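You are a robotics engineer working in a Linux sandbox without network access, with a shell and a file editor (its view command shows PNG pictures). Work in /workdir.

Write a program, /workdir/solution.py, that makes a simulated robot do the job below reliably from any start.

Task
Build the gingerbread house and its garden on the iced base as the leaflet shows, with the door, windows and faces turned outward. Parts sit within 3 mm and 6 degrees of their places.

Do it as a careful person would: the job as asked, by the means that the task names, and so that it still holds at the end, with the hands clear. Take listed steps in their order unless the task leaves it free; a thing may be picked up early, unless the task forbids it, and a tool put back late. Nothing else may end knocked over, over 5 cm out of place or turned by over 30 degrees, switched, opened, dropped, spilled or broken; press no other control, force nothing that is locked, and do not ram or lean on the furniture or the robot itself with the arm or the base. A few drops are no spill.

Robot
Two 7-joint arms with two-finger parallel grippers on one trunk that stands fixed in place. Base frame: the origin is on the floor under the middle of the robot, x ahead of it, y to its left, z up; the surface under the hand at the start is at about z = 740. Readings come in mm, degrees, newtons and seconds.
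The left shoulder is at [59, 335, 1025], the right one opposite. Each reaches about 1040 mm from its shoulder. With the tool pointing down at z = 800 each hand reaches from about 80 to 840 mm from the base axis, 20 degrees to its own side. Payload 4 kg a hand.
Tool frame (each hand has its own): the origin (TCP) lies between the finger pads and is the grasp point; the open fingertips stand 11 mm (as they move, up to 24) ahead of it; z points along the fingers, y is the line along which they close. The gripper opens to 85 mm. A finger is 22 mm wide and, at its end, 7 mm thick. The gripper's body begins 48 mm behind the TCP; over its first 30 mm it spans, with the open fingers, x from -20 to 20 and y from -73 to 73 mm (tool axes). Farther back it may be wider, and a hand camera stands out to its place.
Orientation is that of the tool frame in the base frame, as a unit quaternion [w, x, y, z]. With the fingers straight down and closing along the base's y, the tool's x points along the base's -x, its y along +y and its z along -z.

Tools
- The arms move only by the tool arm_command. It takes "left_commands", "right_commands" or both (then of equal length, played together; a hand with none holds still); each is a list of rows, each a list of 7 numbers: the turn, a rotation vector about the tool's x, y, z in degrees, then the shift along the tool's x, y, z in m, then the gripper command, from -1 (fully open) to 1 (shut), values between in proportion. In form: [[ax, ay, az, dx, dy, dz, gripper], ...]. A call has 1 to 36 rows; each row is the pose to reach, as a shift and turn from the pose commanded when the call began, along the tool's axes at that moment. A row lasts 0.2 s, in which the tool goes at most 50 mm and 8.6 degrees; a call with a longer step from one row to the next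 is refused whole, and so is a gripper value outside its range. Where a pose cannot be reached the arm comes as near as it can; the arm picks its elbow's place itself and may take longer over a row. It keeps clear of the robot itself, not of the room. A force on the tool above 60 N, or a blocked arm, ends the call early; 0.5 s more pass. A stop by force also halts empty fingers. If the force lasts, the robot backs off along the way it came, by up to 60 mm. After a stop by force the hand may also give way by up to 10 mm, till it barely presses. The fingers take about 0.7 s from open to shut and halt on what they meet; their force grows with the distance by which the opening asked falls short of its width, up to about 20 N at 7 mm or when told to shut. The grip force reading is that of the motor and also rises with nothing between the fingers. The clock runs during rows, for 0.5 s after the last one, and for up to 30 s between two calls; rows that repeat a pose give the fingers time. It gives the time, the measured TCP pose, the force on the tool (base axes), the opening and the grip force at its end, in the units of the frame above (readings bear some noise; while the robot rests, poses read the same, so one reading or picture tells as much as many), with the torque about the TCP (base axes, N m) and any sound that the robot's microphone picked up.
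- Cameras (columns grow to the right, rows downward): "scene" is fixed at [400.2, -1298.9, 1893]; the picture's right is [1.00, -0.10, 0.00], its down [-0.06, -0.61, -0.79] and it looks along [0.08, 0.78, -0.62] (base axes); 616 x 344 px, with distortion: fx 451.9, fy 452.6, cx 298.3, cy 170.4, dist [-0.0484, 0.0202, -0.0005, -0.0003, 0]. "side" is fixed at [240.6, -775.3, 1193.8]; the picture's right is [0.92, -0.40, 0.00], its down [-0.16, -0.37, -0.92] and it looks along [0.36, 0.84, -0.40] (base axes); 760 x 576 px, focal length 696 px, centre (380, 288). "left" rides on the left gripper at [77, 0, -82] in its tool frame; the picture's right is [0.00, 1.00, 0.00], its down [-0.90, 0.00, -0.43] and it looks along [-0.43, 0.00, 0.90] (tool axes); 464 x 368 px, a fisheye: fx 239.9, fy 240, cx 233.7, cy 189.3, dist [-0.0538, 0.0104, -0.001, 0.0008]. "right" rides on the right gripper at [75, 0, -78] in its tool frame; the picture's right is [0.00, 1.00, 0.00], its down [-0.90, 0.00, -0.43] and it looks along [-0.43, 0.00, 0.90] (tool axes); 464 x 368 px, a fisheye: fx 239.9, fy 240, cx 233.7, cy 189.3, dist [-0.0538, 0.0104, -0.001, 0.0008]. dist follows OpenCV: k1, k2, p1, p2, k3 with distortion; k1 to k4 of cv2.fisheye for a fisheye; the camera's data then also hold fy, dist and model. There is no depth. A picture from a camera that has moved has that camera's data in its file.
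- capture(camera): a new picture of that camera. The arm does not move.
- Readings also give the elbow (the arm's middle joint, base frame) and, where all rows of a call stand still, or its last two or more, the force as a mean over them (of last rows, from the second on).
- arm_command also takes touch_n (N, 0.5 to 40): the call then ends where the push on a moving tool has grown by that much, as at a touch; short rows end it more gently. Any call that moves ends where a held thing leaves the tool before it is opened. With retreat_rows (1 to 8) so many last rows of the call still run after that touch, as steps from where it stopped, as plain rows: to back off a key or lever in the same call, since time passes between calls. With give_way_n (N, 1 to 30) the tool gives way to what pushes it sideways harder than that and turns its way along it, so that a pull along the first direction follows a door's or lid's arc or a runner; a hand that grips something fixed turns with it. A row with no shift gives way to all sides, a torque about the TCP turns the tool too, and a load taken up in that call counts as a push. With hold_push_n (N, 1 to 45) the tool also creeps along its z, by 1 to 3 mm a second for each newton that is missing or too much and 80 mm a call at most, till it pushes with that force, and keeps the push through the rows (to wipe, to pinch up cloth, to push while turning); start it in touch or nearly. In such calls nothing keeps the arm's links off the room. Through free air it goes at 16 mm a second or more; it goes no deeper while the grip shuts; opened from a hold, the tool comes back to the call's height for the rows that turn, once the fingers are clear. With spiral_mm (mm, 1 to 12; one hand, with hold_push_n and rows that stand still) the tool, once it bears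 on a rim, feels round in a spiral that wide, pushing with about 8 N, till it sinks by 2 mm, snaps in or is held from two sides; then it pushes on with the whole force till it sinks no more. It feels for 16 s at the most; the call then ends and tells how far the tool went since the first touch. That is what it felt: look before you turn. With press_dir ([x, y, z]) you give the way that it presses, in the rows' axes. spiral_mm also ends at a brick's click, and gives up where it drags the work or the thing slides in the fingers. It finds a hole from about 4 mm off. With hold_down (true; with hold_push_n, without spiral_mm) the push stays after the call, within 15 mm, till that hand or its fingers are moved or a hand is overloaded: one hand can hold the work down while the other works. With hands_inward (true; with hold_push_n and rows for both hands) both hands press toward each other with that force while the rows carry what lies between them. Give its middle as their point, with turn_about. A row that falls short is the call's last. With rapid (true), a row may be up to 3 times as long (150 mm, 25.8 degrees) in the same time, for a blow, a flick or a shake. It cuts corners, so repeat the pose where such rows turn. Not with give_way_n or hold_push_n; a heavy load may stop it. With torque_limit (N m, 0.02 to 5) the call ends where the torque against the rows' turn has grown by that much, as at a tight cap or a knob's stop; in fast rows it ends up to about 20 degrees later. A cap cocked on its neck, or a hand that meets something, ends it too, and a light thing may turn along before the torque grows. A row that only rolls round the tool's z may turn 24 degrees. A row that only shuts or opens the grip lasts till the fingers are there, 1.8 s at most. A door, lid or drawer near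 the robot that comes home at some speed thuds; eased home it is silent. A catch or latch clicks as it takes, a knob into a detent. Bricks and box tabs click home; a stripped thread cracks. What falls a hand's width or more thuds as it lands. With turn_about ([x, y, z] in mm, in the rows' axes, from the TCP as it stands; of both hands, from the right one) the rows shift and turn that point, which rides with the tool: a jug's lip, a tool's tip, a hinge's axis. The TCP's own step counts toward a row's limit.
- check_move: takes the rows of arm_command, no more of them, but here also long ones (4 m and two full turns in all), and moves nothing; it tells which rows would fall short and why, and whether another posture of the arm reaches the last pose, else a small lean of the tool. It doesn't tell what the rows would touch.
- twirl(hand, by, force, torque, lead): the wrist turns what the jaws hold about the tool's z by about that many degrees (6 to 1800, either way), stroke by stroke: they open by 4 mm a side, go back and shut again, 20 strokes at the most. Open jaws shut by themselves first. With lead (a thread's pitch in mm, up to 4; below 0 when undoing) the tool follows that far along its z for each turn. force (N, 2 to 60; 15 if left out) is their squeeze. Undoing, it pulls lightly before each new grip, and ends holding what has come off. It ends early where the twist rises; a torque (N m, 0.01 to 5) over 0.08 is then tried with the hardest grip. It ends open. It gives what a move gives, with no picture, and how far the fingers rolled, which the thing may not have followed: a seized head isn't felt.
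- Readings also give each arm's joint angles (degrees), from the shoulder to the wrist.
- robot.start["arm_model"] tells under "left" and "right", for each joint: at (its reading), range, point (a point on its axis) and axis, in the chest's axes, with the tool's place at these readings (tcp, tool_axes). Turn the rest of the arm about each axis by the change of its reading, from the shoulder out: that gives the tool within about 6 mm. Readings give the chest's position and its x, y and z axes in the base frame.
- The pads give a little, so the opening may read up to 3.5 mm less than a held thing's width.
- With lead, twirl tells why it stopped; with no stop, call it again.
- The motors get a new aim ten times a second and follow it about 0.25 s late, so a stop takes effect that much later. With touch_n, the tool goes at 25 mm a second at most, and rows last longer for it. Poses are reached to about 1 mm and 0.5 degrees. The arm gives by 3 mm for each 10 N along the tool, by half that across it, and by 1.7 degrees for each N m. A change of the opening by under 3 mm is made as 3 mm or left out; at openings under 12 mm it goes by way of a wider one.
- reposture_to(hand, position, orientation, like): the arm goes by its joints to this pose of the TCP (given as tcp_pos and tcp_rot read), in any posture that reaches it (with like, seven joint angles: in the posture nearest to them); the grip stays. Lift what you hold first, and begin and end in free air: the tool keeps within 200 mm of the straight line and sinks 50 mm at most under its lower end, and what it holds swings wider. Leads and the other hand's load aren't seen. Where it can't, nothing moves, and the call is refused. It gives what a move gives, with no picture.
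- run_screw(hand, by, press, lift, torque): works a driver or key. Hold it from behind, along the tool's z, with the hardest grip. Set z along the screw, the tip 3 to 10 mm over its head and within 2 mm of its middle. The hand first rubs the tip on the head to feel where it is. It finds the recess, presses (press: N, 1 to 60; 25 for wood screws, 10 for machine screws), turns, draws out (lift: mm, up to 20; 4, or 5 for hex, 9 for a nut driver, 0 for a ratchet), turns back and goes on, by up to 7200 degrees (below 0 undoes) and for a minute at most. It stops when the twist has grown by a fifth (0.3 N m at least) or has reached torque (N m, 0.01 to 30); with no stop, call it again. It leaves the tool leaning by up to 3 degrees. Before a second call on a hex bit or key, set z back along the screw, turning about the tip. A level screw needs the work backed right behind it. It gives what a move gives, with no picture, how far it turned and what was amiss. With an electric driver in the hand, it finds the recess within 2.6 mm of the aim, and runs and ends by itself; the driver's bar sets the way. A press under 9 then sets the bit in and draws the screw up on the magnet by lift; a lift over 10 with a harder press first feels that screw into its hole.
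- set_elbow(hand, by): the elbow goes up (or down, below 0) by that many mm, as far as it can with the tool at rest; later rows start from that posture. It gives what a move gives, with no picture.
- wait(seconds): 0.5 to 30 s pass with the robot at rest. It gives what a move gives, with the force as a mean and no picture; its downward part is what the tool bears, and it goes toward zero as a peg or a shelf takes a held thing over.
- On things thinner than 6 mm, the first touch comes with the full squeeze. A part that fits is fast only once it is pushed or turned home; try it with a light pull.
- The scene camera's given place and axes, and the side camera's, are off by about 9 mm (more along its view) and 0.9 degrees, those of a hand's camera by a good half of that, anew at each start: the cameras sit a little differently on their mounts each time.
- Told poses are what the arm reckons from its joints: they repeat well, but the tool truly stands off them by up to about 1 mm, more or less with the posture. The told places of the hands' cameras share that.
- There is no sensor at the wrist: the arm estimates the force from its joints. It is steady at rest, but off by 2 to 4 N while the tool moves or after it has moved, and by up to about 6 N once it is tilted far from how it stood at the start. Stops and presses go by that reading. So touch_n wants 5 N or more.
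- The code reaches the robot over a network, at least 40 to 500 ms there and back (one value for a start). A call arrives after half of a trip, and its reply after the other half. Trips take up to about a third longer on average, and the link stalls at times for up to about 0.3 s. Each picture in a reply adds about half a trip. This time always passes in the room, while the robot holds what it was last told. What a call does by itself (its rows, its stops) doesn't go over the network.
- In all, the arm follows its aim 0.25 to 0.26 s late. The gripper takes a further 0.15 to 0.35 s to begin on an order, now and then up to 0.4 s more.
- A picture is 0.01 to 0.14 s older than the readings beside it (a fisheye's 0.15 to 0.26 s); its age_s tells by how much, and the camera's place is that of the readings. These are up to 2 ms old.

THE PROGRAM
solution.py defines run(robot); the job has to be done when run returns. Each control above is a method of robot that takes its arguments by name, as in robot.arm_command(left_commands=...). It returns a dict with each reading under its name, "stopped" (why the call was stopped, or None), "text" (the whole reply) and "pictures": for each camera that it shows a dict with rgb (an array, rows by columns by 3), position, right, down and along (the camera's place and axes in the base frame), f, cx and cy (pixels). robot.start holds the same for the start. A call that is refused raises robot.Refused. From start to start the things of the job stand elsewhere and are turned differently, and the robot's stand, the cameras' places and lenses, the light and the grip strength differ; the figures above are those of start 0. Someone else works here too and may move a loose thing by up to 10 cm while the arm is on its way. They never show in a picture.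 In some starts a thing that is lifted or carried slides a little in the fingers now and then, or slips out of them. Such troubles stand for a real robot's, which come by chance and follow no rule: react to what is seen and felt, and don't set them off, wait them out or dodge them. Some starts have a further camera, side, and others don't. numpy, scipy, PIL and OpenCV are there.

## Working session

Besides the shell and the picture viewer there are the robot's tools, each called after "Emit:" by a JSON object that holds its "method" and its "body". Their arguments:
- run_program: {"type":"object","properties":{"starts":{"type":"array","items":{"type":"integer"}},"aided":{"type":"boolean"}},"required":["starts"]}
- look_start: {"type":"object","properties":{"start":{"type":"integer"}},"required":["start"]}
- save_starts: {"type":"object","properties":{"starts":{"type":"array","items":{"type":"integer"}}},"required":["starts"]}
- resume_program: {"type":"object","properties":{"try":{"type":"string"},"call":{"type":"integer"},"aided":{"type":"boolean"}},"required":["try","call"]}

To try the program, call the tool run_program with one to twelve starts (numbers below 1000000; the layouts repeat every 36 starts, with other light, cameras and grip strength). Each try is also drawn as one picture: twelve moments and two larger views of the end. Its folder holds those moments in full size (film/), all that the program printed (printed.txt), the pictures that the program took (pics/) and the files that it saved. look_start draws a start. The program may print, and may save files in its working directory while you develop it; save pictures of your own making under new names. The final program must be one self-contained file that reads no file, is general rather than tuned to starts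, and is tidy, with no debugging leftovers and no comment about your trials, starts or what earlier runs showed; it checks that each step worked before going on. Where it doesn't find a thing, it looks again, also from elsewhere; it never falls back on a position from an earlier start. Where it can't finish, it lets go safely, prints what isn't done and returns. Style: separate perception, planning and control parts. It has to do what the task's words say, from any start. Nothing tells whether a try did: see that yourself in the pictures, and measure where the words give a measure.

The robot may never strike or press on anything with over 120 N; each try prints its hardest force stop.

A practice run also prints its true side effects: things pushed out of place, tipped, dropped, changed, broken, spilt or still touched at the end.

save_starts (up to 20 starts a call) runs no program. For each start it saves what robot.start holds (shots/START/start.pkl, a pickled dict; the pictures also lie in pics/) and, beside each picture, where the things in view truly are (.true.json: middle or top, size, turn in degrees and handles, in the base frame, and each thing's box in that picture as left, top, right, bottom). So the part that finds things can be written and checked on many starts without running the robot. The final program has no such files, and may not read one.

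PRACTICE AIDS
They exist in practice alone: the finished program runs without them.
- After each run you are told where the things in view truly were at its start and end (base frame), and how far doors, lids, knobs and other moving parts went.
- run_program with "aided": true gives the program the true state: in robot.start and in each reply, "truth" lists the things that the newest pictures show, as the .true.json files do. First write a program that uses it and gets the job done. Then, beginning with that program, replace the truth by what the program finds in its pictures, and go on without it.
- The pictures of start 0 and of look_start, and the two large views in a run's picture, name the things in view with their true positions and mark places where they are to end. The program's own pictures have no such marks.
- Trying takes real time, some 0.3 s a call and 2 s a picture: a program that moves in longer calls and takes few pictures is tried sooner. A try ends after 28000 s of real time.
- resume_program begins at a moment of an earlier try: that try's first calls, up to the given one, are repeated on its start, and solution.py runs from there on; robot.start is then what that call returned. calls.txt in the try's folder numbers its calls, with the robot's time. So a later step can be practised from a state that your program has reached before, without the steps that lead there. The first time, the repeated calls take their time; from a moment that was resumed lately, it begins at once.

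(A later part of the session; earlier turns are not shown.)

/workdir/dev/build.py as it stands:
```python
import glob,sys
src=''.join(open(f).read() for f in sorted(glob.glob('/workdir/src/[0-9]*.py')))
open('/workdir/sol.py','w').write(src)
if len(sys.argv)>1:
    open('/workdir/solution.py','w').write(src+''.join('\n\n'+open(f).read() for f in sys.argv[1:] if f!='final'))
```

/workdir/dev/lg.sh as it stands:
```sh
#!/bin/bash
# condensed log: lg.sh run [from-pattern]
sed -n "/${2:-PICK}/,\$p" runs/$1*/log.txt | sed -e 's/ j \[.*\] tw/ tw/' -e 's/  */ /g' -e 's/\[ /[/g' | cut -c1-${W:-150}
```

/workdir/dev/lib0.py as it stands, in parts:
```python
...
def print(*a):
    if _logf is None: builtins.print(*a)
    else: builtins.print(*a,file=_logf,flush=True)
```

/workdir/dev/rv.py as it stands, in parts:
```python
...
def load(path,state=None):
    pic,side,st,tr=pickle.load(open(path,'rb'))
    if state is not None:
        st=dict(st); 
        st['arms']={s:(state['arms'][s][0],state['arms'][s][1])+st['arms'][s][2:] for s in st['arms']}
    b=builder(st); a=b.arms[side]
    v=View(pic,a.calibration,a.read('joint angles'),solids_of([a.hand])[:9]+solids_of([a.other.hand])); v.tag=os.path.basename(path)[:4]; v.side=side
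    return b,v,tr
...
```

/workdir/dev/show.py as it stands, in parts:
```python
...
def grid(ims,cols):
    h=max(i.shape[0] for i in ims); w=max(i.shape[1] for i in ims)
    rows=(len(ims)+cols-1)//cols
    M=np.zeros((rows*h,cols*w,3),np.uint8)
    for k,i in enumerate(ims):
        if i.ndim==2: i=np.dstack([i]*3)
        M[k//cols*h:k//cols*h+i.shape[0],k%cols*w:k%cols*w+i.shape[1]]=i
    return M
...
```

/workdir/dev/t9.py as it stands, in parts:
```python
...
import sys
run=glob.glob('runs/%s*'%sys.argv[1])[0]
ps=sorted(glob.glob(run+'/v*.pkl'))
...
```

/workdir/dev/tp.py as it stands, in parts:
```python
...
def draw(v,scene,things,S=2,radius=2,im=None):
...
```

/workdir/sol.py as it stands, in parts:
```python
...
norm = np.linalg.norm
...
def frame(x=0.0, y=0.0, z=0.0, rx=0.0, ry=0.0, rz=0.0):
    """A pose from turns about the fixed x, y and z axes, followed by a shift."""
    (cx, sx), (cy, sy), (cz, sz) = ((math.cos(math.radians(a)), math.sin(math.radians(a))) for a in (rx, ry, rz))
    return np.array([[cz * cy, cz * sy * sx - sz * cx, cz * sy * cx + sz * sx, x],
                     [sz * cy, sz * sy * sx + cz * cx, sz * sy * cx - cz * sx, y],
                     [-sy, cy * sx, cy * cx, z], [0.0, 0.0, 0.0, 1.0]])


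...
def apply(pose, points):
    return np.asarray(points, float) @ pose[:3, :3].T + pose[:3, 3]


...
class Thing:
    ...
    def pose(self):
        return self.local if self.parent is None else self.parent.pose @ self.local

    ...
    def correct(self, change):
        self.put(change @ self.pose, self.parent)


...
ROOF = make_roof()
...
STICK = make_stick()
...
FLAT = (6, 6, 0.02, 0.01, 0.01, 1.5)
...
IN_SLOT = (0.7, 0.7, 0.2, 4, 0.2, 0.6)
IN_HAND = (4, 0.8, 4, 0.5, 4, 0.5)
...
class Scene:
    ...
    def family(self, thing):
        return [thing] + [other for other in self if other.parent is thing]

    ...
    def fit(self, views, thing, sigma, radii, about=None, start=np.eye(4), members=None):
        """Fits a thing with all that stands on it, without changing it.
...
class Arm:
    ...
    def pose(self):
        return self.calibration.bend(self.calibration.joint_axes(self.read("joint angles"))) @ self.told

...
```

```bash
cd /workdir; W=170 dev/lg.sh 018_start50 | grep -v "^ look\|true held\|^ move" | head -100; W=250 dev/lg.sh 018_start50 "PICK second roof" | head -24
```

```text
PICK door gable left call 26 cost 0.9 lean 0 hold [-0. 0. 115.38 0. -0. 0. ] cpu 23
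 fit wall rack 1 [0.7 -1.7 -0. -0. 0. -0.37] 364/449
 fit door gable 1 [0.36 -0.48 0.04 -0.38 0.05 -0.1 ] 85/123
 grip 31 left 6.4 6.8 4.3
PUT door gable call 32
 viewpoint (array([561.54, -109.58, 911.06]), array([-0.58, 0.58, -0.57]), 'face 0.67')
 fit base 1 [-0.08 0.05 -0. 0. -0. -0.01] 119/175
 fit base 1 [-0.02 -0.04 -0. -0. -0. -0. ] 130/143
 fit door gable 1 [-1.84 0.64 0.23 -0.34 -0.4 -0.32] 161/194
 fit door gable 2 [0.63 -1.16 -0.87 0.11 0.26 -0.66] 210/256
 measured True door gable true-est [-0.54 -0.99 0.6 ] gingerbread door gable yaw 98.0 99.3 tilt 0 0.3
 !! call 39 arm_command stopped in row 5 (left hand): the force on the tool changed by as much as was asked; the commanded pose now lies on the row's line, as far along a
 text: time_s: 94.5 | left_tcp_pos: [469.7, -16.5, 877.2] | left_tcp_rot: [0.0, 0.752, -0.659, 0.004] | left_ft_force: [0.2, -0.2, 0.5] | left_ft_torque: [0.07, -0.14, 0.
 fit base 1 [-0.09 0.03 -0. 0. -0. -0.01] 107/161
 fit base 1 [0.02 -0.15 0. -0. 0. 0.01] 110/114
 fit door gable 1 [-0.24 0.74 -4.48 -0.06 -0.52 0.15] 145/175
 fit door gable 2 [0.52 -0.76 -0.37 0.07 -0.01 -0.37] 190/233
 measured True door gable true-est [0.61 -0.29 1.26] gingerbread door gable yaw 97.0 98.5 tilt 1 0.2
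 fit base 1 [-0.09 0.06 -0. 0. -0. -0.01] 124/175
 fit base 1 [0.01 -0.04 -0. -0. -0. 0. ] 118/127
 fit door gable 1 [-0.6 0.78 0.61 -0.36 -0.01 0.5 ] 162/197
 fit door gable 2 [0.49 -0.79 -0.59 0.2 0.14 -0.45] 216/255
 measured True door gable true-est [-0.02 -0.58 0.77] gingerbread door gable yaw 97.0 98.4 tilt 1 0.5
 !! call 46 arm_command stopped in row 5 (left hand): the force on the tool changed by as much as was asked; the commanded pose now lies on the row's line, as far along a
 text: time_s: 101.5 | left_tcp_pos: [470.4, -16.5, 874.3] | left_tcp_rot: [0.0, 0.752, -0.659, 0.006] | left_ft_force: [0.1, 0.2, 0.5] | left_ft_torque: [0.08, -0.02, 0.
 fit base 1 [-0.08 0.03 -0. 0. -0. -0.01] 104/160
 fit base 1 [0.05 -0.16 0. -0. 0. 0.01] 118/121
 fit door gable 1 [-0.4 0.73 -2.25 -0.13 -0.57 0.16] 143/177
 fit door gable 2 [0.42 -0.63 -0.21 -0.18 -0.15 -0.12] 188/229
 measured True door gable true-est [0.19 -0.88 0.72] gingerbread door gable yaw 97.0 98.4 tilt 1 0.6
 fit base 1 [-0.09 0.05 -0. 0. -0. -0.01] 123/176
 fit base 1 [0.07 0.01 -0. -0. -0. 0. ] 114/120
 fit door gable 1 [-0.74 0.66 0.55 -0.22 -0.17 0.46] 165/197
 fit door gable 2 [0.48 -0.95 -0.52 0.06 0.14 -0.43] 208/252
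 measured True door gable true-est [0.15 -0.66 0.85] gingerbread door gable yaw 97.0 98.4 tilt 1 1.2
 fit base 1 [-0.09 0.05 -0. 0. -0. -0.01] 109/158
 fit base 1 [0.05 -0.08 0. -0. 0. 0.01] 113/117
 fit door gable 1 [0.49 0.14 0.12 0.16 -0.05 -0.31] 115/139
 fit door gable 2 [-0.01 -0.07 -0.06 -0.02 0.03 0.06] 155/189
 measured True door gable true-est [0.14 -0.64 1.33] gingerbread door gable yaw 97.0 98.6 tilt 0 0.4
 grip 56 left 15 14.9 0.1
 fit base 1 [-0.09 0.05 -0. 0. -0. -0.01] 104/161
 fit base 1 [0.07 -0.17 0. -0. -0. 0. ] 139/150
 fit door gable 1 [-0.75 -0.7 -0.39 -0.27 0.41 0.32] 131/163
 fit door gable 2 [0.46 0.72 -0.09 0.65 -0.17 -0.83] 230/275
 measured True door gable true-est [0.2 -0.31 0.82] gingerbread door gable yaw 97.0 98.1 tilt 0 0.5
 DONE door gable est err [-0.68 1.52 -0.6 0.51 -0.12 -0.33]
 true gingerbread door gable off [-0.6 0.72 0.21] yaw 97.0 98.4 tilt 0
PICK window gable left call 59 cost 2.4 lean 6 hold [0. -0. 115.38 0. -0. 180. ] cpu 27
 fit wall rack 1 [-0.11 -0.03 -0. 0. 0. 0.23] 322/372
 fit window gable 1 [0.26 0.48 0.01 0.46 0. -0.27] 100/105
 grip 65 left 23 22.9 0.1
 grip 66 left 6.4 6.8 3.3
PUT window gable call 67
 viewpoint (array([462.14, -121.04, 911.06]), array([-0.58, 0.58, -0.57]), 'face 0.66')
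 fit base 1 [-0.03 -0.07 -0. -0. -0. 0.01] 98/129
 fit base 1 [0.03 -0.07 0. -0. -0. 0. ] 81/87
 fit window gable 1 [0.67 0.75 -0.66 -0.84 -0.54 -0.22] 88/153
 fit window gable 2 [0.79 -1.24 -0.9 -0.09 0.02 -0.6 ] 135/207
 measured True window gable true-est [-0.01 -0.06 0.2 ] gingerbread window gable yaw -82.0 -80.8 tilt 1 0.8
 !! call 73 arm_command stopped in row 6 (left hand): the force on the tool changed by as much as was asked; the commanded pose now lies on the row's line, as far along a
 text: time_s: 145.6 | left_tcp_pos: [370.7, -28.4, 876.7] | left_tcp_rot: [-0.003, 0.755, -0.655, 0.005] | left_ft_force: [-0.6, -0.4, -0.5] | left_ft_torque: [0.12, -0.
 fit base 1 [-0.03 0.02 -0. -0. -0. 0.01] 87/110
 fit base 1 [0.03 -0.01 0. -0. 0. 0. ] 76/82
 fit window gable 1 [-0.8 0.31 -3.79 -0.29 -0.13 0.39] 87/150
 fit window gable 2 [0.23 -0.45 -0.79 0.41 0.35 -0.52] 132/206
 measured True window gable true-est [0.67 0.7 1.2 ] gingerbread window gable yaw -82.0 -81.2 tilt 0 0.2
 fit base 1 [-0.03 0.03 -0. -0. -0. 0.01] 100/130
 fit base 1 [0.05 -0.13 0. -0. -0. 0. ] 80/87
 fit window gable 1 [0.45 0.45 0.4 -0.32 -0.7 0.39] 93/152
 fit window gable 2 [0.56 -0.47 -0.77 0.26 -0.05 -0.41] 134/207
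 measured True window gable true-est [0.4 0.84 -0.44] gingerbread window gable yaw -82.0 -81.2 tilt 0 0.5
 fit base 1 [-0.03 0.02 -0. -0. 0. 0.01] 82/107
 fit base 1 [0.04 -0.02 0. -0. 0. 0. ] 61/64
 fit window gable 1 [-0.08 0.23 -7.75 -0.04 -0.4 0.47] 86/147
 fit window gable 2 [0.26 -0.47 -0.53 0.24 0.12 -0.25] 130/196
 measured True window gable true-est [-0.12 0.35 0.94] gingerbread window gable yaw -83.0 -81.8 tilt 1 0.4
 fit base 1 [-0.02 0.02 -0. -0. -0. 0.01] 96/129
 fit base 1 [0.04 -0.04 0. -0. 0. 0. ] 69/76
 fit window gable 1 [0.28 0.56 -0.6 -0.22 -0.19 0.04] 88/153
 fit window gable 2 [0.26 -0.06 -0.39 0.36 0.06 -0.32] 130/199
 measured True window gable true-est [0.02 0.9 0.46] gingerbread window gable yaw -83.0 -81.7 tilt 1 0.7
 !! call 87 arm_command stopped in row 5 (left hand): the force on the tool changed by as much as was asked; the commanded pose now lies on the row's line, as far along a
 text: time_s: 160.0 | left_tcp_pos: [371.4, -27.8, 862.0] | left_tcp_rot: [0.002, 0.752, -0.659, 0.01] | left_ft_force: [-2.2, 0.0, -1.5] | left_ft_torque: [0.02, -0.24,
 fit base 1 [-0.02 0.04 -0. -0. -0. 0.01] 89/109
 fit base 1 [0.04 0. 0. -0. 0. 0. ] 60/63
 fit window gable 1 [-2.17 0.44 -4.69 -0.36 0.25 0.37] 81/139
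 fit window gable 2 [0.49 -0.61 -0.55 0.16 0.13 -0.33] 129/196
 measured True window gable true-est [0.16 0.32 1.02] gingerbread window gable yaw -83.0 -81.7 tilt 1 0.2
 fit base 1 [-0.02 0.04 -0. -0. -0. 0.01] 89/130
 fit base 1 [0.04 0.09 -0. 0. -0. 0. ] 68/72
 fit window gable 1 [-1.21 0.66 0.74 -0.31 -0.05 0.71] 104/155
 fit window gable 2 [0.95 -1.06 -0.65 0.05 -0.14 -0.52] 147/209
 measured True window gable true-est [0.22 0.44 1.03] gingerbread window gable yaw -83.0 -81.9 tilt 1 0.4
 fit base 1 [-0.02 0.05 -0. -0. -0. 0.01] 86/108
 fit base 1 [0.03 0.01 0. -0. 0. 0. ] 48/50
 fit window gable 1 [0.02 0.33 0.51 -0.06 0. -0.35] 66/106
 fit window gable 2 [0.13 -0.06 0.04 0.17 -0.01 -0.08] 113/155
 measured True window gable true-est [0.01 0.56 1.77] gingerbread window gable yaw -83.0 -81.5 tilt 0 0.3
 grip 97 left 15 14.9 0.1
PICK second roof right call 139 cost 0.7 lean 0 hold [0. -0. 32.21 0. -0. 180. ] cpu 40
 move 140 left [340. 430. 1040.] err [-1.01 -1.69 2.26 -0.02 -0.13 -0.11] F [-0.9, 0.0, -0.3] w 14.9 0.0 tw -70 t 259.8 
 move 141 right [493.37 -266.98 824.34] err [0.26 -0.67 0.1 -0.04 0.15 -0.03] F [0.2, 1.5, 1.4] w 35.3 0.0 tw 53 t 263.9 
 look v142 right t 263.9
 fit second roof 1 [0.25 0.15 -0.01 -0. -0. 0.1 ] 268/281
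 move 143 right [493.28 -266.8 812.21] err [0.11 0.01 -0.11 -0.05 -0.11 0.07] F [2.3, 1.5, 1.2] w 35.3 0.1 tw 53 t 265.6 
 move 144 right [493.29 -266.8 772.21] err [0.15 -0.05 0.36 -0.05 -0.11 0.08] F [-1.3, 1.6, 1.5] w 35.3 0.0 tw 57 t 269.0 
 grip 145 right 17.8 20.5 5.5
 move 146 right [493.45 -266.8 787.55] err [-0.58 0.25 0.08 -0.04 -0.07 0.05] F [3.1, 0.5, -1.1] w 20.5 5.2 tw 55 t 272.5 
PUT left roof call 146
 !! call 147 arm_command stopped in row 8 (right hand): the held thing left the tool; the commanded pose is now the measured one ['heard: crash']
 text: time_s: 275.1 | left_tcp_pos: [339.3, 430.2, 1037.5] | left_tcp_rot: [0.0, 0.805, 0.593, 0.0] | left_ft_force: [-1.1, -0.4, -0.2] | left_ft_torque: [0.08, -0.25, 0.12] | left_gripper_width: 14.9 | left_finger_force: 0.0 | left_joint angles: [3
 move 147 right [429.76 -99.59 887.45] err [41.71 -11.91 -35.39 -2.13 12.17 -20.31] F [0.6, 1.1, -1.3] w 16.4 0.1 tw 59 t 275.1 stopped in row 8 (right hand): the held thing left the tool; the commanded pose is now the measured one
Traceback (most recent call last):
 File "solution.py", line 1702, in run
 try: main(robot)
 ~~~~^^^^^^^
 File "solution.py", line 1709, in main
 begin(robot).build()
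 ~~~~~~~~~~~~~~~~~~^^
 File "solution.py", line 1605, in build
 self.fill(places)
 ~~~~~~~~~^^^^^^^^
 File "solution.py", line 1599, in fill
```

View /workdir/runs/018_start50/film.png

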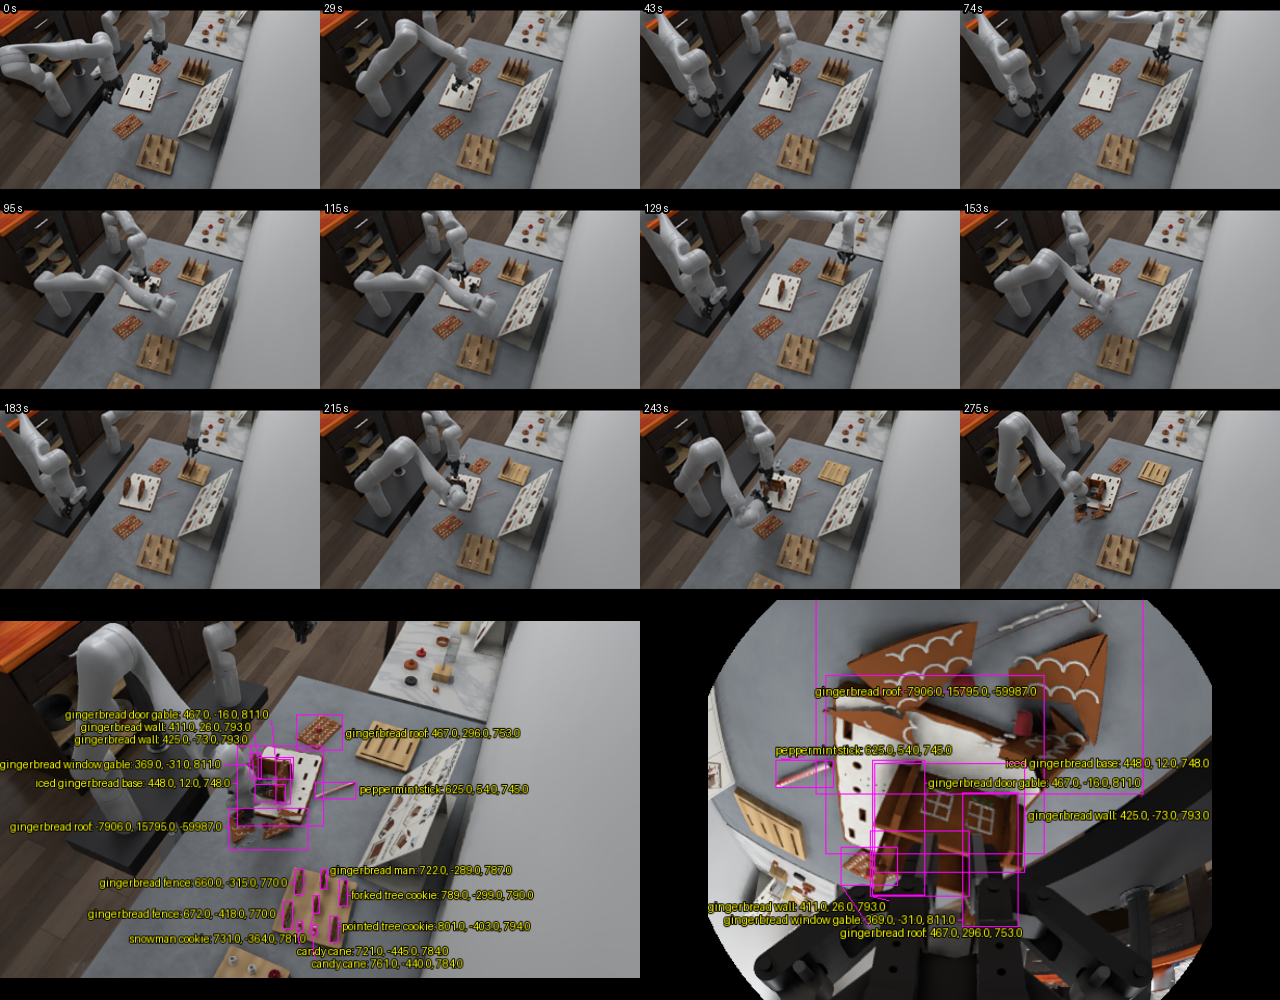

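```bash
cd /workdir && cat > dev/vw.py <<'EOF'
"""vw.py run tag[:thing,...] ... : draw the model features on logged views (as believed; name+ = refitted)"""
from dev.rv import *
import sys
run=glob.glob('runs/%s*'%sys.argv[1])[0]; ims=[]
for a in sys.argv[2:]:
    tag,_,names=a.partition(':')
    b,v,tr=load('%s/v%03d.pkl'%(run,int(tag)))
    im=up(v.rgb.astype(np.uint8),2)
    for n in [x for x in names.split(',') if x]:
        refit=n.endswith('+'); n=n.rstrip('+')
        if n=='held':
            arm=[a for a in b.arms.values() if a.load][0]; t=arm.load; f=b.scene.fit([v],t,IN_HAND,(10,6,3,2),about=arm.pose@frame(z=12))
        else:
            t=b.scene[n.replace('_',' ')]; f=b.scene.fit([v],t,FLAT if t.parent is None else IN_SLOT,(10,5,3,2))
        if refit: t.correct(f.change)
        print(tag,t.name,f.step,f.hits,f.count)
        draw(v,b.scene,b.scene.family(t),im=im)
    cv2.putText(im,tag,(5,25),0,0.8,(255,255,0),2); ims.append(im)
if os.path.exists('v/a.png'): os.remove('v/a.png')
sv('a',grid(ims,2))
EOF
ls runs/018_start50/v*.pkl | xargs -n1 basename | tr '\n' ' '; python dev/build.py; python -m dev.vw 018_start50 36:held,base 37:held,base 70:held,base 71:held,base
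```

```text
v003.pkl v004.pkl v007.pkl v009.pkl v011.pkl v013.pkl v015.pkl v018.pkl v020.pkl v022.pkl v024.pkl v026.pkl v028.pkl v036.pkl v037.pkl v040.pkl v041.pkl v043.pkl v044.pkl v047.pkl v048.pkl v050.pkl v051.pkl v054.pkl v055.pkl v058.pkl v059.pkl v062.pkl v070.pkl v071.pkl v074.pkl v075.pkl v077.pkl v078.pkl v081.pkl v082.pkl v084.pkl v085.pkl v088.pkl v089.pkl v091.pkl v092.pkl v095.pkl v096.pkl v099.pkl v100.pkl v104.pkl v111.pkl v112.pkl v115.pkl v116.pkl v119.pkl v120.pkl v123.pkl v130.pkl v131.pkl v134.pkl v135.pkl v138.pkl v139.pkl v142.pkl 36 door gable [-1.75  0.67  0.18 -0.31 -0.37 -0.34] 162 194
36 base [-0.12  0.21 -0.    0.   -0.   -0.07] 192 257
37 door gable [-0.75 -1.03 -1.46  0.26 -0.5  -0.3 ] 53 57
37 base [-0.05 -0.11 -0.   -0.   -0.   -0.03] 130 144
70 window gable [ 0.68  0.76 -0.67 -0.79 -0.53 -0.23] 88 153
70 base [ 0.48 -0.18 -0.   -0.   -0.    0.14] 233 289
71 window gable [-0.43 -1.09 -1.42 -0.34  0.54  0.07] 61 70
71 base [ 0.95 -0.33  0.   -0.    0.   -0.2 ] 180 217
```

View /workdir/v/a.png

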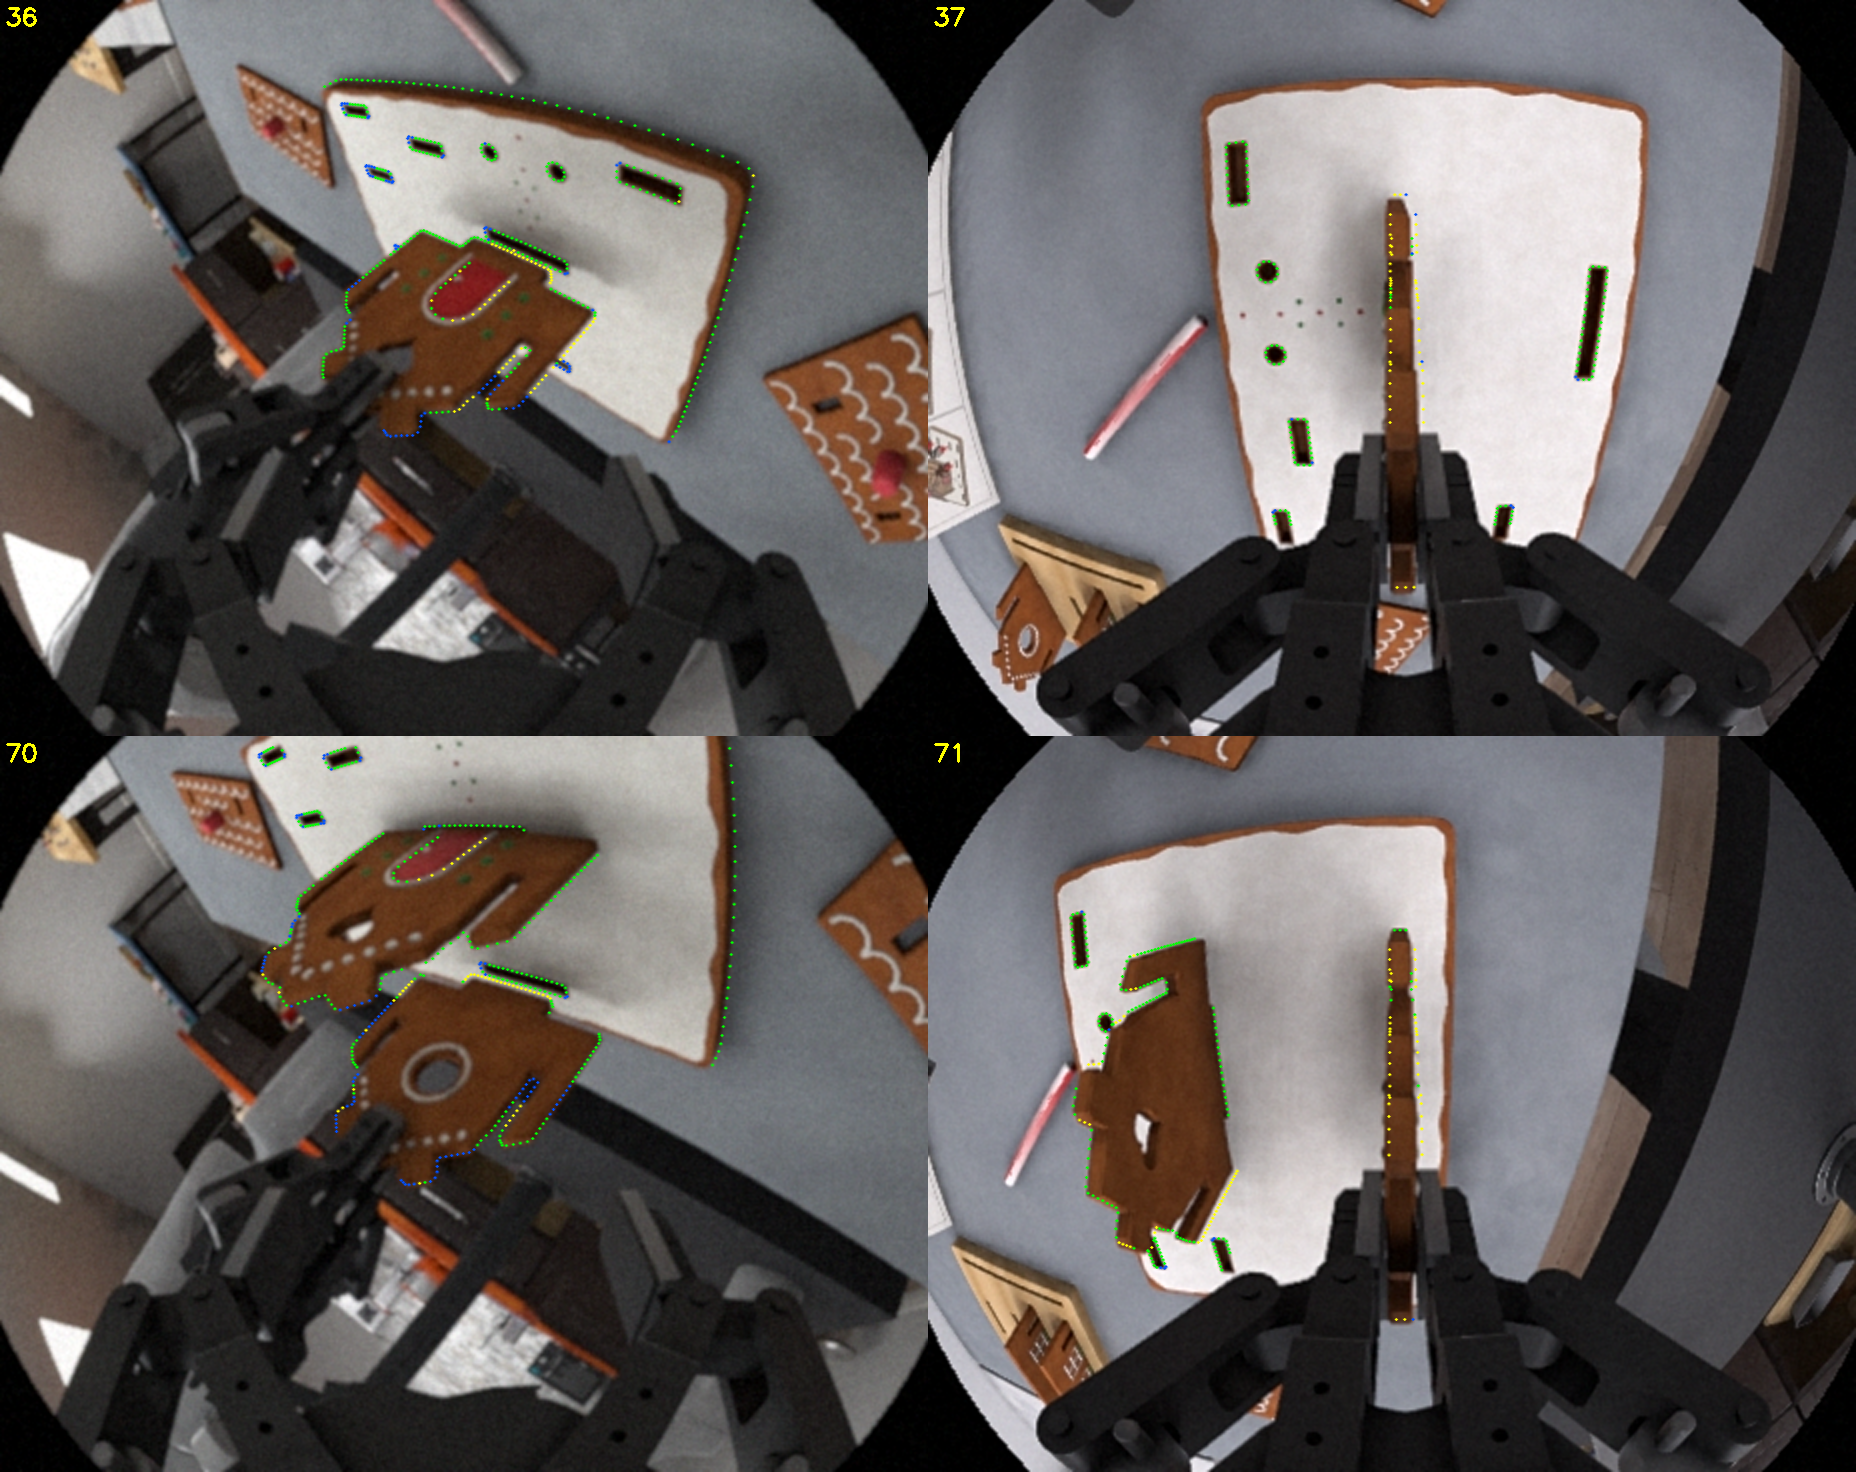

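```bash
cd /workdir && W=130 dev/lg.sh 018_start50 "PICK rear wall" | grep "PICK\|measured\|fit .* [12] \[\|DONE\|!!" | grep -v "fit base" | head -30; for r in 55 57 58; do echo == $r; W=150 dev/lg.sh 018_start$r | grep "PICK\|measured\|fit .* [12] \[\|DONE\|!!\|viewp" | grep -v "fit base\|fit wall rack"| tail -22; done; tail -22 runs/018_start57/log.txt | head -5 | cut -c1-250;  tail -32 runs/018_start58/log.txt | head -10 | cut -c1-250
```

```text
PICK rear wall left call 100 cost 0.0 lean 0 hold [-0. 0. 74.38 0. -0. 0. ] cpu 33
 fit wall rack 1 [0.39 -0.32 -0. -0. 0. 0.04] 233/266
 fit rear wall 1 [-0.04 -0.04 -0.01 0.14 -0.01 0.19] 86/111
 fit rear wall 1 [0.41 -1.64 -0.31 0.52 0.06 -0.05] 98/153
 fit rear wall 2 [-0.2 0.8 0.08 0.76 0.24 0.59] 124/188
 measured True rear wall true-est [-0.08 0.95 0.9 ] gingerbread wall yaw -172.0 -172.2 tilt 0 1.0
 fit rear wall 1 [-0.16 0.01 0.84 0.03 -0.82 -0.08] 37/38
 fit rear wall 2 [-0.09 0.24 -0.08 0.04 0.13 -0.1 ] 52/54
 measured True rear wall true-est [-0.19 0.33 2.67] gingerbread wall yaw -171.0 -171.6 tilt 2 0.6
 fit rear wall 1 [-0.53 0.5 -1.09 -1.41 0.96 0.63] 47/48
 fit rear wall 2 [-0.24 -1.42 -0.71 0.17 0.14 -0.58] 68/74
 measured True rear wall true-est [-0.21 0.42 2.45] gingerbread wall yaw -172.0 -171.5 tilt 0 1.5
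 DONE right wall est err [0.81 -0.68 -2.42 -1.38 0.5 0.03]
PICK front wall left call 120 cost 0.0 lean 0 hold [0. -0. 74.38 0. -0. 180. ] cpu 36
 fit wall rack 1 [-1.3 -0.14 -0. 0. -0. -0.22] 196/213
 fit front wall 1 [0.44 -0.96 -0.07 -0.66 0.02 -0.15] 104/111
 fit front wall 1 [2.31 -1.17 0.89 0.12 -0.04 -0.14] 162/192
 fit front wall 2 [-0.06 0.58 -0.04 0.85 0.07 0.39] 184/221
 measured True front wall true-est [-0.71 -0.42 0.74] gingerbread wall yaw 9.0 8.5 tilt 0 1.0
 fit front wall 1 [0.12 -1.3 0.85 0.19 -0.26 -0.46] 98/121
 fit front wall 2 [-0.03 1.32 -0.68 0.49 -0.15 0.1 ] 124/149
 measured True front wall true-est [0.37 -0.35 1.91] gingerbread wall yaw 9.0 8.7 tilt 1 0.9
 fit front wall 1 [0.23 0.62 -2.26 -0.85 -0.39 0.36] 98/121
 fit front wall 2 [-0.09 0.15 0.65 1.53 -0.12 -0.53] 131/156
 measured True front wall true-est [-0.39 -0.55 1.53] gingerbread wall yaw 8.0 8.5 tilt 0 1.4
 DONE left wall est err [-1.28 0.8 -1.5 1.38 0.08 0.07]
PICK second roof right call 139 cost 0.7 lean 0 hold [0. -0. 32.21 0. -0. 180. ] cpu 40
 fit second roof 1 [0.25 0.15 -0.01 -0. -0. 0.1 ] 268/281
 !! call 147 arm_command stopped in row 8 (right hand): the held thing left the tool; the commanded pose is now the measured one [
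== 55
 fit door gable 2 [0.03 0.35 0.06 0.21 -0.04 0.16] 247/294
 measured True door gable true-est [-0.99 -0.63 0.8 ] gingerbread door gable yaw 17.0 16.3 tilt 0 0.4
 DONE door gable est err [0.37 0.6 -0.59 0.42 -0.14 -0.04]
PICK window gable left call 45 cost 0.1 lean 0 hold [-0. 0. 115.38 0. -0. 0. ] cpu 26
 fit window gable 1 [0.38 -0.28 0.01 -0.07 0.05 0.1 ] 95/114
 viewpoint (array([441.48, 29.98, 941.86]), array([-0.32, 0.56, -0.77]), 'face 0.69')
 fit window gable 1 [1.42 -0.11 -0.14 0.25 -0.05 0.76] 109/157
 fit window gable 2 [-0.1 -0.17 0.02 -0.06 0.03 0.21] 160/223
 measured True window gable true-est [1.67 0.92 0.24] gingerbread window gable yaw -164.0 -164.5 tilt 0 0.3
 fit window gable 1 [-0.7 0.03 0.88 -0.18 0.42 -0.16] 110/133
 fit window gable 2 [0.19 0.37 -0.34 0.19 -0.2 -0.07] 167/198
 measured True window gable true-est [1.48 0.38 1.41] gingerbread window gable yaw -163.0 -163.5 tilt 0 0.2
 fit window gable 1 [-0.34 0.27 0.04 -0.4 -0.18 -0.29] 122/148
 fit window gable 2 [0.07 -0.39 -0.45 0.29 0.1 0.34] 221/266
 measured True window gable true-est [0.87 0.68 0.82] gingerbread window gable yaw -163.0 -163.4 tilt 0 0.2
 DONE window gable est err [-0.34 -0.45 -0.6 -0.2 0.12 0.24]
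PICK front wall left call 64 cost 0.0 lean 0 hold [0. -0. 74.38 0. -0. 180. ] cpu 30
 fit front wall 1 [0.63 0.16 -0.06 -0.06 -0. -0.1 ] 76/111
 viewpoint (array([468.47, -9.36, 924.99]), array([-0.71, 0.41, -0.57]), 'face 0.80')
 fit front wall 1 [-0.27 -0.22 -8.84 0.16 -0.94 0. ] 47/140
 fit front wall 2 [-2.21 2.62 -0.56 -0.29 0.63 0.2 ] 68/177
 measured False front wall true-est [-1.33 -1.88 0.34] gingerbread wall yaw -74.0 -73.9 tilt 1 0.1
== 57
 measured True window gable true-est [1.73 -1.5 0.42] gingerbread window gable yaw -174.0 -173.8 tilt 0 0.2
 fit window gable 1 [-0.35 -0.65 -0.6 -0.04 -0.02 0.61] 115/117
 fit window gable 2 [0.12 0.38 0.21 -0.12 0.04 -1. ] 226/244
 measured True window gable true-est [1.95 -1.37 0.81] gingerbread window gable yaw -174.0 -174.2 tilt 0 0.1
 DONE window gable est err [0.1 0.48 -0.6 -0.02 -0.13 0.25]
PICK front wall left call 64 cost 0.0 lean 0 hold [0. -0. 74.38 0. -0. 180. ] cpu 29
 fit front wall 1 [0.59 -0.45 -0.05 -0.5 0. 0.03] 80/111
 viewpoint (array([509.88, -69.84, 924.99]), array([-0.58, 0.58, -0.57]), 'face 0.76')
 fit front wall 1 [-1.46 0.13 0.51 -0.08 0.21 0.09] 53/132
 fit front wall 2 [0.95 -2.04 -0.09 -0.36 -0.13 0.05] 87/177
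 measured True front wall true-est [-0.03 -0.78 0.53] gingerbread wall yaw -84.0 -84.3 tilt 1 0.5
 fit front wall 1 [-0.74 -0.01 0. -0. 0.05 -0. ] 23/32
 fit front wall 2 [0.01 0.07 -0.05 0. -0.01 -0.07] 31/48
 measured True front wall true-est [0.4 -1.15 0.9 ] gingerbread wall yaw -84.0 -84.3 tilt 0 0.4
 fit front wall 1 [0.23 -0.09 -0. 0.22 0.26 -0.09] 23/49
 fit front wall 2 [-0.01 0.16 -0.57 -0.41 0.23 -0.12] 56/94
 measured True front wall true-est [-0.15 -1.35 0.47] gingerbread wall yaw -84.0 -84.5 tilt 0 0.2
 DONE left wall est err [-0.31 0.19 -0.46 -0.18 0.14 -0. ]
PICK rear wall left call 83 cost 0.0 lean 0 hold [-0. 0. 74.38 0. -0. 0. ] cpu 32
 fit rear wall 1 [0.05 0.2 0.01 0.14 -0.01 -0.07] 71/87
 viewpoint (array([423.9 , 126.88, 925. ]), array([0.58, -0.58, -0.57]), 'face 0.76')
 arm.other.travel(viewpoint(self.scene, arm.other.side, arm.other.twist, part, tools, plan.pick.hold.loose), self.scene, 85.0)
== 58
 fit door gable 1 [0.1 -1.06 -0. -0.68 0.01 0.09] 84/115
 viewpoint (array([546.77, -154.32, 911.07]), array([-0.21, 0.79, -0.57]), 'face 0.88')
 fit door gable 1 [0.4 -1.59 -0.53 1.23 0.08 0.06] 197/210
 fit door gable 2 [-0.18 -0.11 -0.12 -0.19 0.09 0.39] 247/266
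 measured True door gable true-est [0.57 -0.58 -0.99] gingerbread door gable yaw -178.0 -179.2 tilt 0 0.9
 !! call 42 arm_command stopped in row 5 (left hand): the force on the tool changed by as much as was asked; the commanded pose now lies on the row's 
 fit door gable 1 [-0.84 -0.39 -2.07 0.39 -0.03 -0.22] 181/193
 fit door gable 2 [-0.05 0.45 -0.46 -0.6 0.08 -0.04] 243/265
 measured True door gable true-est [0.28 -1.4 0.15] gingerbread door gable yaw -178.0 -178.5 tilt 1 0.5
 fit door gable 1 [0.09 -0.32 0.04 0.61 -0.02 -0.08] 189/208
 fit door gable 2 [-0.19 0.47 -0.23 0. 0.09 0.41] 239/262
 measured True door gable true-est [0.87 -0.88 -0.17] gingerbread door gable yaw -178.0 -178.9 tilt 1 0.2
 fit door gable 1 [0.2 -0.32 0.61 0.1 -0.22 -0.15] 154/163
 fit door gable 2 [-0.07 0.27 -0.13 -0.62 0.05 0.01] 200/210
 measured True door gable true-est [0.08 -1.05 0.34] gingerbread door gable yaw -178.0 -178.7 tilt 1 0.5
 fit door gable 1 [-0.21 -1.04 -0.22 -0.62 0.03 0.54] 158/174
 fit door gable 2 [-0.04 1.99 0.22 0.42 0.02 0.26] 271/293
 measured True door gable true-est [0.3 -1.21 0.35] gingerbread door gable yaw -178.0 -177.9 tilt 0 0.2
 DONE door gable est err [-0.13 0.69 -0.14 0.25 0.02 0.84]
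PICK window gable left call 55 cost 1.3 lean 3 hold [0. -0. 115.38 0. -0. 180. ] cpu 28
 fit window gable 1 [-0.04 1.89 0.05 1.08 -0.03 -1.35] 85/126
 viewpoint (array([511.76, -258.83, 911.07]), array([0. , 0.82, -0.57]), 'face 0.90')
  File "solution.py", line 1702, in run
    try: main(robot)
         ~~~~^^^^^^^
  File "solution.py", line 1709, in main
    begin(robot).build()
  look v066 right t 123.3
      true held gingerbread window gable off [ 3.99 -1.92 -0.06] yaw 2.0 1.3 tilt 1 0.2
  look v067 left t 123.3
      true held gingerbread window gable off [ 3.99 -1.92 -0.06] yaw 2.0 1.3 tilt 1 0.2
    fit base 1 [-0.01 -0.05  0.    0.    0.    0.  ] 34/116
    fit base 1 [ 0.05 -0.16  0.   -0.   -0.    0.01] 93/104
Traceback (most recent call last):
  File "solution.py", line 1702, in run
    try: main(robot)
         ~~~~^^^^^^^
```

```bash
cd /workdir && cat > dev/t12.py <<'EOF'
from dev.rv import *
import sys
# own-view in-hand fits against truth
for run in sys.argv[1:]:
  d=glob.glob('runs/%s*'%run)[0]
  for f in sorted(glob.glob(d+'/v*.pkl')):
    b,v,tr=load(f); arm=b.arms[v.side]
    if arm.load is None or arm.load.model in (ROOF,STICK): continue
    t=arm.load; c=apply(t.pose,t.model.middle); T=min(tr,key=lambda t:norm(np.array(t['centre'])-c)); off=arm.pose[:3,:3].T@(np.array(T['centre'])-c)
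    about=arm.pose@frame(z=12); out=[]
    fit=b.scene.fit([v],t,(4,.8,5,.4,.5,.4),(14,8,4,3,2,2),about=about)
    print(run,v.tag,t.name[:12].ljust(12),'true',off,'fit',fit.step,fit.hits,fit.count)
EOF
python -m dev.t12 018_start50 017_start50 017_start58 018_start58 | cut -c1-150
```

```text
018_start50 v037 door gable   true [-0.8  -1.34 -1.23] fit [-1.33 -1.02 -1.16  0.23 -0.12 -0.28] 58 64
018_start50 v041 door gable   true [-0.76 -0.3  -6.11] fit [-0.59 -0.47 -6.01  0.29 -0.11  0.24] 58 68
018_start50 v044 door gable   true [ 0.   -0.48 -0.74] fit [-0.24 -0.12  0.02  0.27  0.02  0.16] 53 57
018_start50 v048 door gable   true [-0.71 -0.55 -3.19] fit [-0.96 -0.22 -3.88 -0.07 -0.3   0.29] 56 65
018_start50 v051 door gable   true [-0.42 -0.85 -0.8 ] fit [-0.82 -0.39  1.01  0.3  -0.06  0.26] 49 55
018_start50 v055 door gable   true [ 0.34 -0.68 -1.26] fit [-0.3  -0.56 -1.5   0.31  0.13  0.5 ] 55 61
018_start50 v071 window gable true [ 1.02  0.34 -1.74] fit [ 0.13 -1.03 -1.75 -0.29  0.16  0.  ] 55 63
018_start50 v075 window gable true [ 0.28 -0.98 -5.77] fit [-0.28 -0.12 -6.38  0.27 -0.03 -0.15] 47 52
018_start50 v078 window gable true [ 0.83 -0.81  0.11] fit [-0.19 -0.15 -0.59  0.08 -0.07 -0.01] 51 61
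018_start50 v082 window gable true [-0.12 -0.73 -9.22] fit [-0.69 -0.11 -5.67  0.32 -0.03  0.06] 47 55
018_start50 v085 window gable true [ 0.48 -0.5  -1.44] fit [-0.22  0.26 -1.38  0.48  0.2  -0.02] 44 51
018_start50 v089 window gable true [-1.3  -0.38 -6.27] fit [-0.95 -0.15 -5.61  0.02 -0.13  0.01] 44 50
018_start50 v092 window gable true [-0.12 -0.72 -0.93] fit [-0.19 -0.15 -0.4   0.12 -0.18 -0.02] 49 54
018_start50 v096 window gable true [ 0.18 -0.36 -1.21] fit [-0.19  0.13  0.03  0.22  0.01 -0.22] 46 49
018_start50 v112 rear wall    true [ 0.42 -0.45 -1.1 ] fit [ 0.61 -0.35 -0.    0.49 -0.03  0.11] 24 32
018_start50 v116 rear wall    true [-0.36  0.62 -1.9 ] fit [-0.29  0.06 -2.12  0.    0.01 -0.  ] 16 16
018_start50 v131 front wall   true [ 1.55 -0.59  0.12] fit [ 2.5  -0.28  2.08  0.1   0.01 -0.01] 21 28
018_start50 v135 front wall   true [ 0.29  0.1  -1.72] fit [ 0.5   0.06  0.07  0.    0.01 -0.17] 21 21
017_start50 v036 door gable   true [-1.61 -1.45 -1.18] fit [-1.83 -1.31 -1.28  0.3  -0.   -0.14] 55 61
017_start50 v039 door gable   true [ 0.15 -0.29 -0.68] fit [-0.4   0.06  0.58 -0.11  0.07  0.12] 53 60
017_start50 v051 window gable true [ 0.35 -1.42 -1.41] fit [-0.95 -1.64 -1.3  -0.35  0.21 -0.07] 53 60
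017_start50 v054 window gable true [ 0.51  0.49 -0.79] fit [-0.25  0.38 -0.33  0.07  0.02  0.17] 54 61
017_start50 v066 rear wall    true [ 0.51 -0.8  -0.58] fit [ 0.19 -0.59 -0.69  0.7  -0.03  0.11] 27 34
017_start50 v069 rear wall    true [-0.22 -0.29 -0.89] fit [-0.38  0.3  -0.72  0.02  0.   -0.03] 18 21
017_start50 v080 front wall   true [ 3.68 -0.97 -0.61] fit [ 3.09 -0.41  1.29  0.08  0.03 -0.05] 21 30
017_start50 v083 front wall   true [ 2.17 -0.23 -3.38] fit [ 1.85  0.45 -0.88  0.02  0.05  0.05] 23 25
017_start50 v125 gingerbread  true [ 0.2  -0.78  0.05] fit [-1.2  -0.6   0.17 -0.03 -0.06 -0.01] 34 51
017_start58 v038 door gable   true [ 0.17 -3.46  0.05] fit [ 0.74 -1.67 -0.36  0.55  0.05 -0.2 ] 47 55
017_start58 v041 door gable   true [ 0.57 -0.9   0.11] fit [-0.07  0.02 -0.55  0.2   0.13  0.24] 50 56
017_start58 v053 window gable true [ 3.19 -2.57 -0.38] fit [ 2.27 -1.7  -0.67 -0.07  0.13  0.12] 54 56
017_start58 v056 window gable true [ 1.22 -1.49 -1.45] fit [ 0.98 -0.15 -0.9   0.49 -0.38 -0.15] 46 55
017_start58 v067 front wall   true [-1.79 -1.62  0.  ] fit [-0.5  -1.02  1.97 -0.06 -0.   -0.16] 32 35
017_start58 v070 front wall   true [-1.71  0.58 -0.09] fit [-0.01 -0.11 -0.67 -0.01  0.01 -0.04] 10 18
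017_start58 v083 rear wall    true [-4.73 -1.52  0.35] fit [-3.98 -0.91  1.15  0.16 -0.11 -0.17] 33 34
017_start58 v086 rear wall    true [-4.52 -0.34 -4.3 ] fit [-3.88 -0.18 -2.05  0.3  -0.08 -0.18] 29 30
017_start58 v127 gingerbread  true [-0.9  -1.18 -0.51] fit [ 4.62  0.18 -5.21 -0.13  0.42 -0.09] 43 49
017_start58 v130 gingerbread  true [-1.66 -1.42 -0.24] fit [ 1.65  0.31 -2.77  0.02 -0.08  0.07] 31 46
017_start58 v141 snowman      true [-1.31 -1.56 -0.43] fit [ 7.11 -0.33 -8.49  0.12  0.23 -0.1 ] 24 32
017_start58 v144 snowman      true [-0.54 -0.98  1.24] fit [ 2.55  0.58 -1.87 -0.08  0.04  0.05] 16 24
017_start58 v155 forked tree  true [-0.57 -1.51 -0.01] fit [-0.49  0.14  0.77  0.11 -0.17 -0.04] 33 56
017_start58 v158 forked tree  true [ 0.18 -0.95  0.33] fit [ 6.24 -0.27 -4.72 -0.08  0.02  0.06] 26 45
018_start58 v040 door gable   true [-0.19 -3.17  0.32] fit [-0.26 -1.64 -0.23  0.25  0.    0.06] 53 56
018_start58 v044 door gable   true [-1.13 -1.16 -2.69] fit [-1.48 -0.08 -3.16 -0.06  0.   -0.13] 51 55
018_start58 v047 door gable   true [-0.89 -1.21 -0.06] fit [-0.64  0.28 -0.07 -0.18 -0.01 -0.2 ] 67 77
018_start58 v051 door gable   true [-0.08 -0.69  0.13] fit [-0.86  0.09 -0.14 -0.56  0.13 -0.27] 48 51
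018_start58 v067 window gable true [ 3.99 -1.92 -0.06] fit [ 2.36 -1.58 -0.1  -0.18  0.27  0.09] 49 55
```

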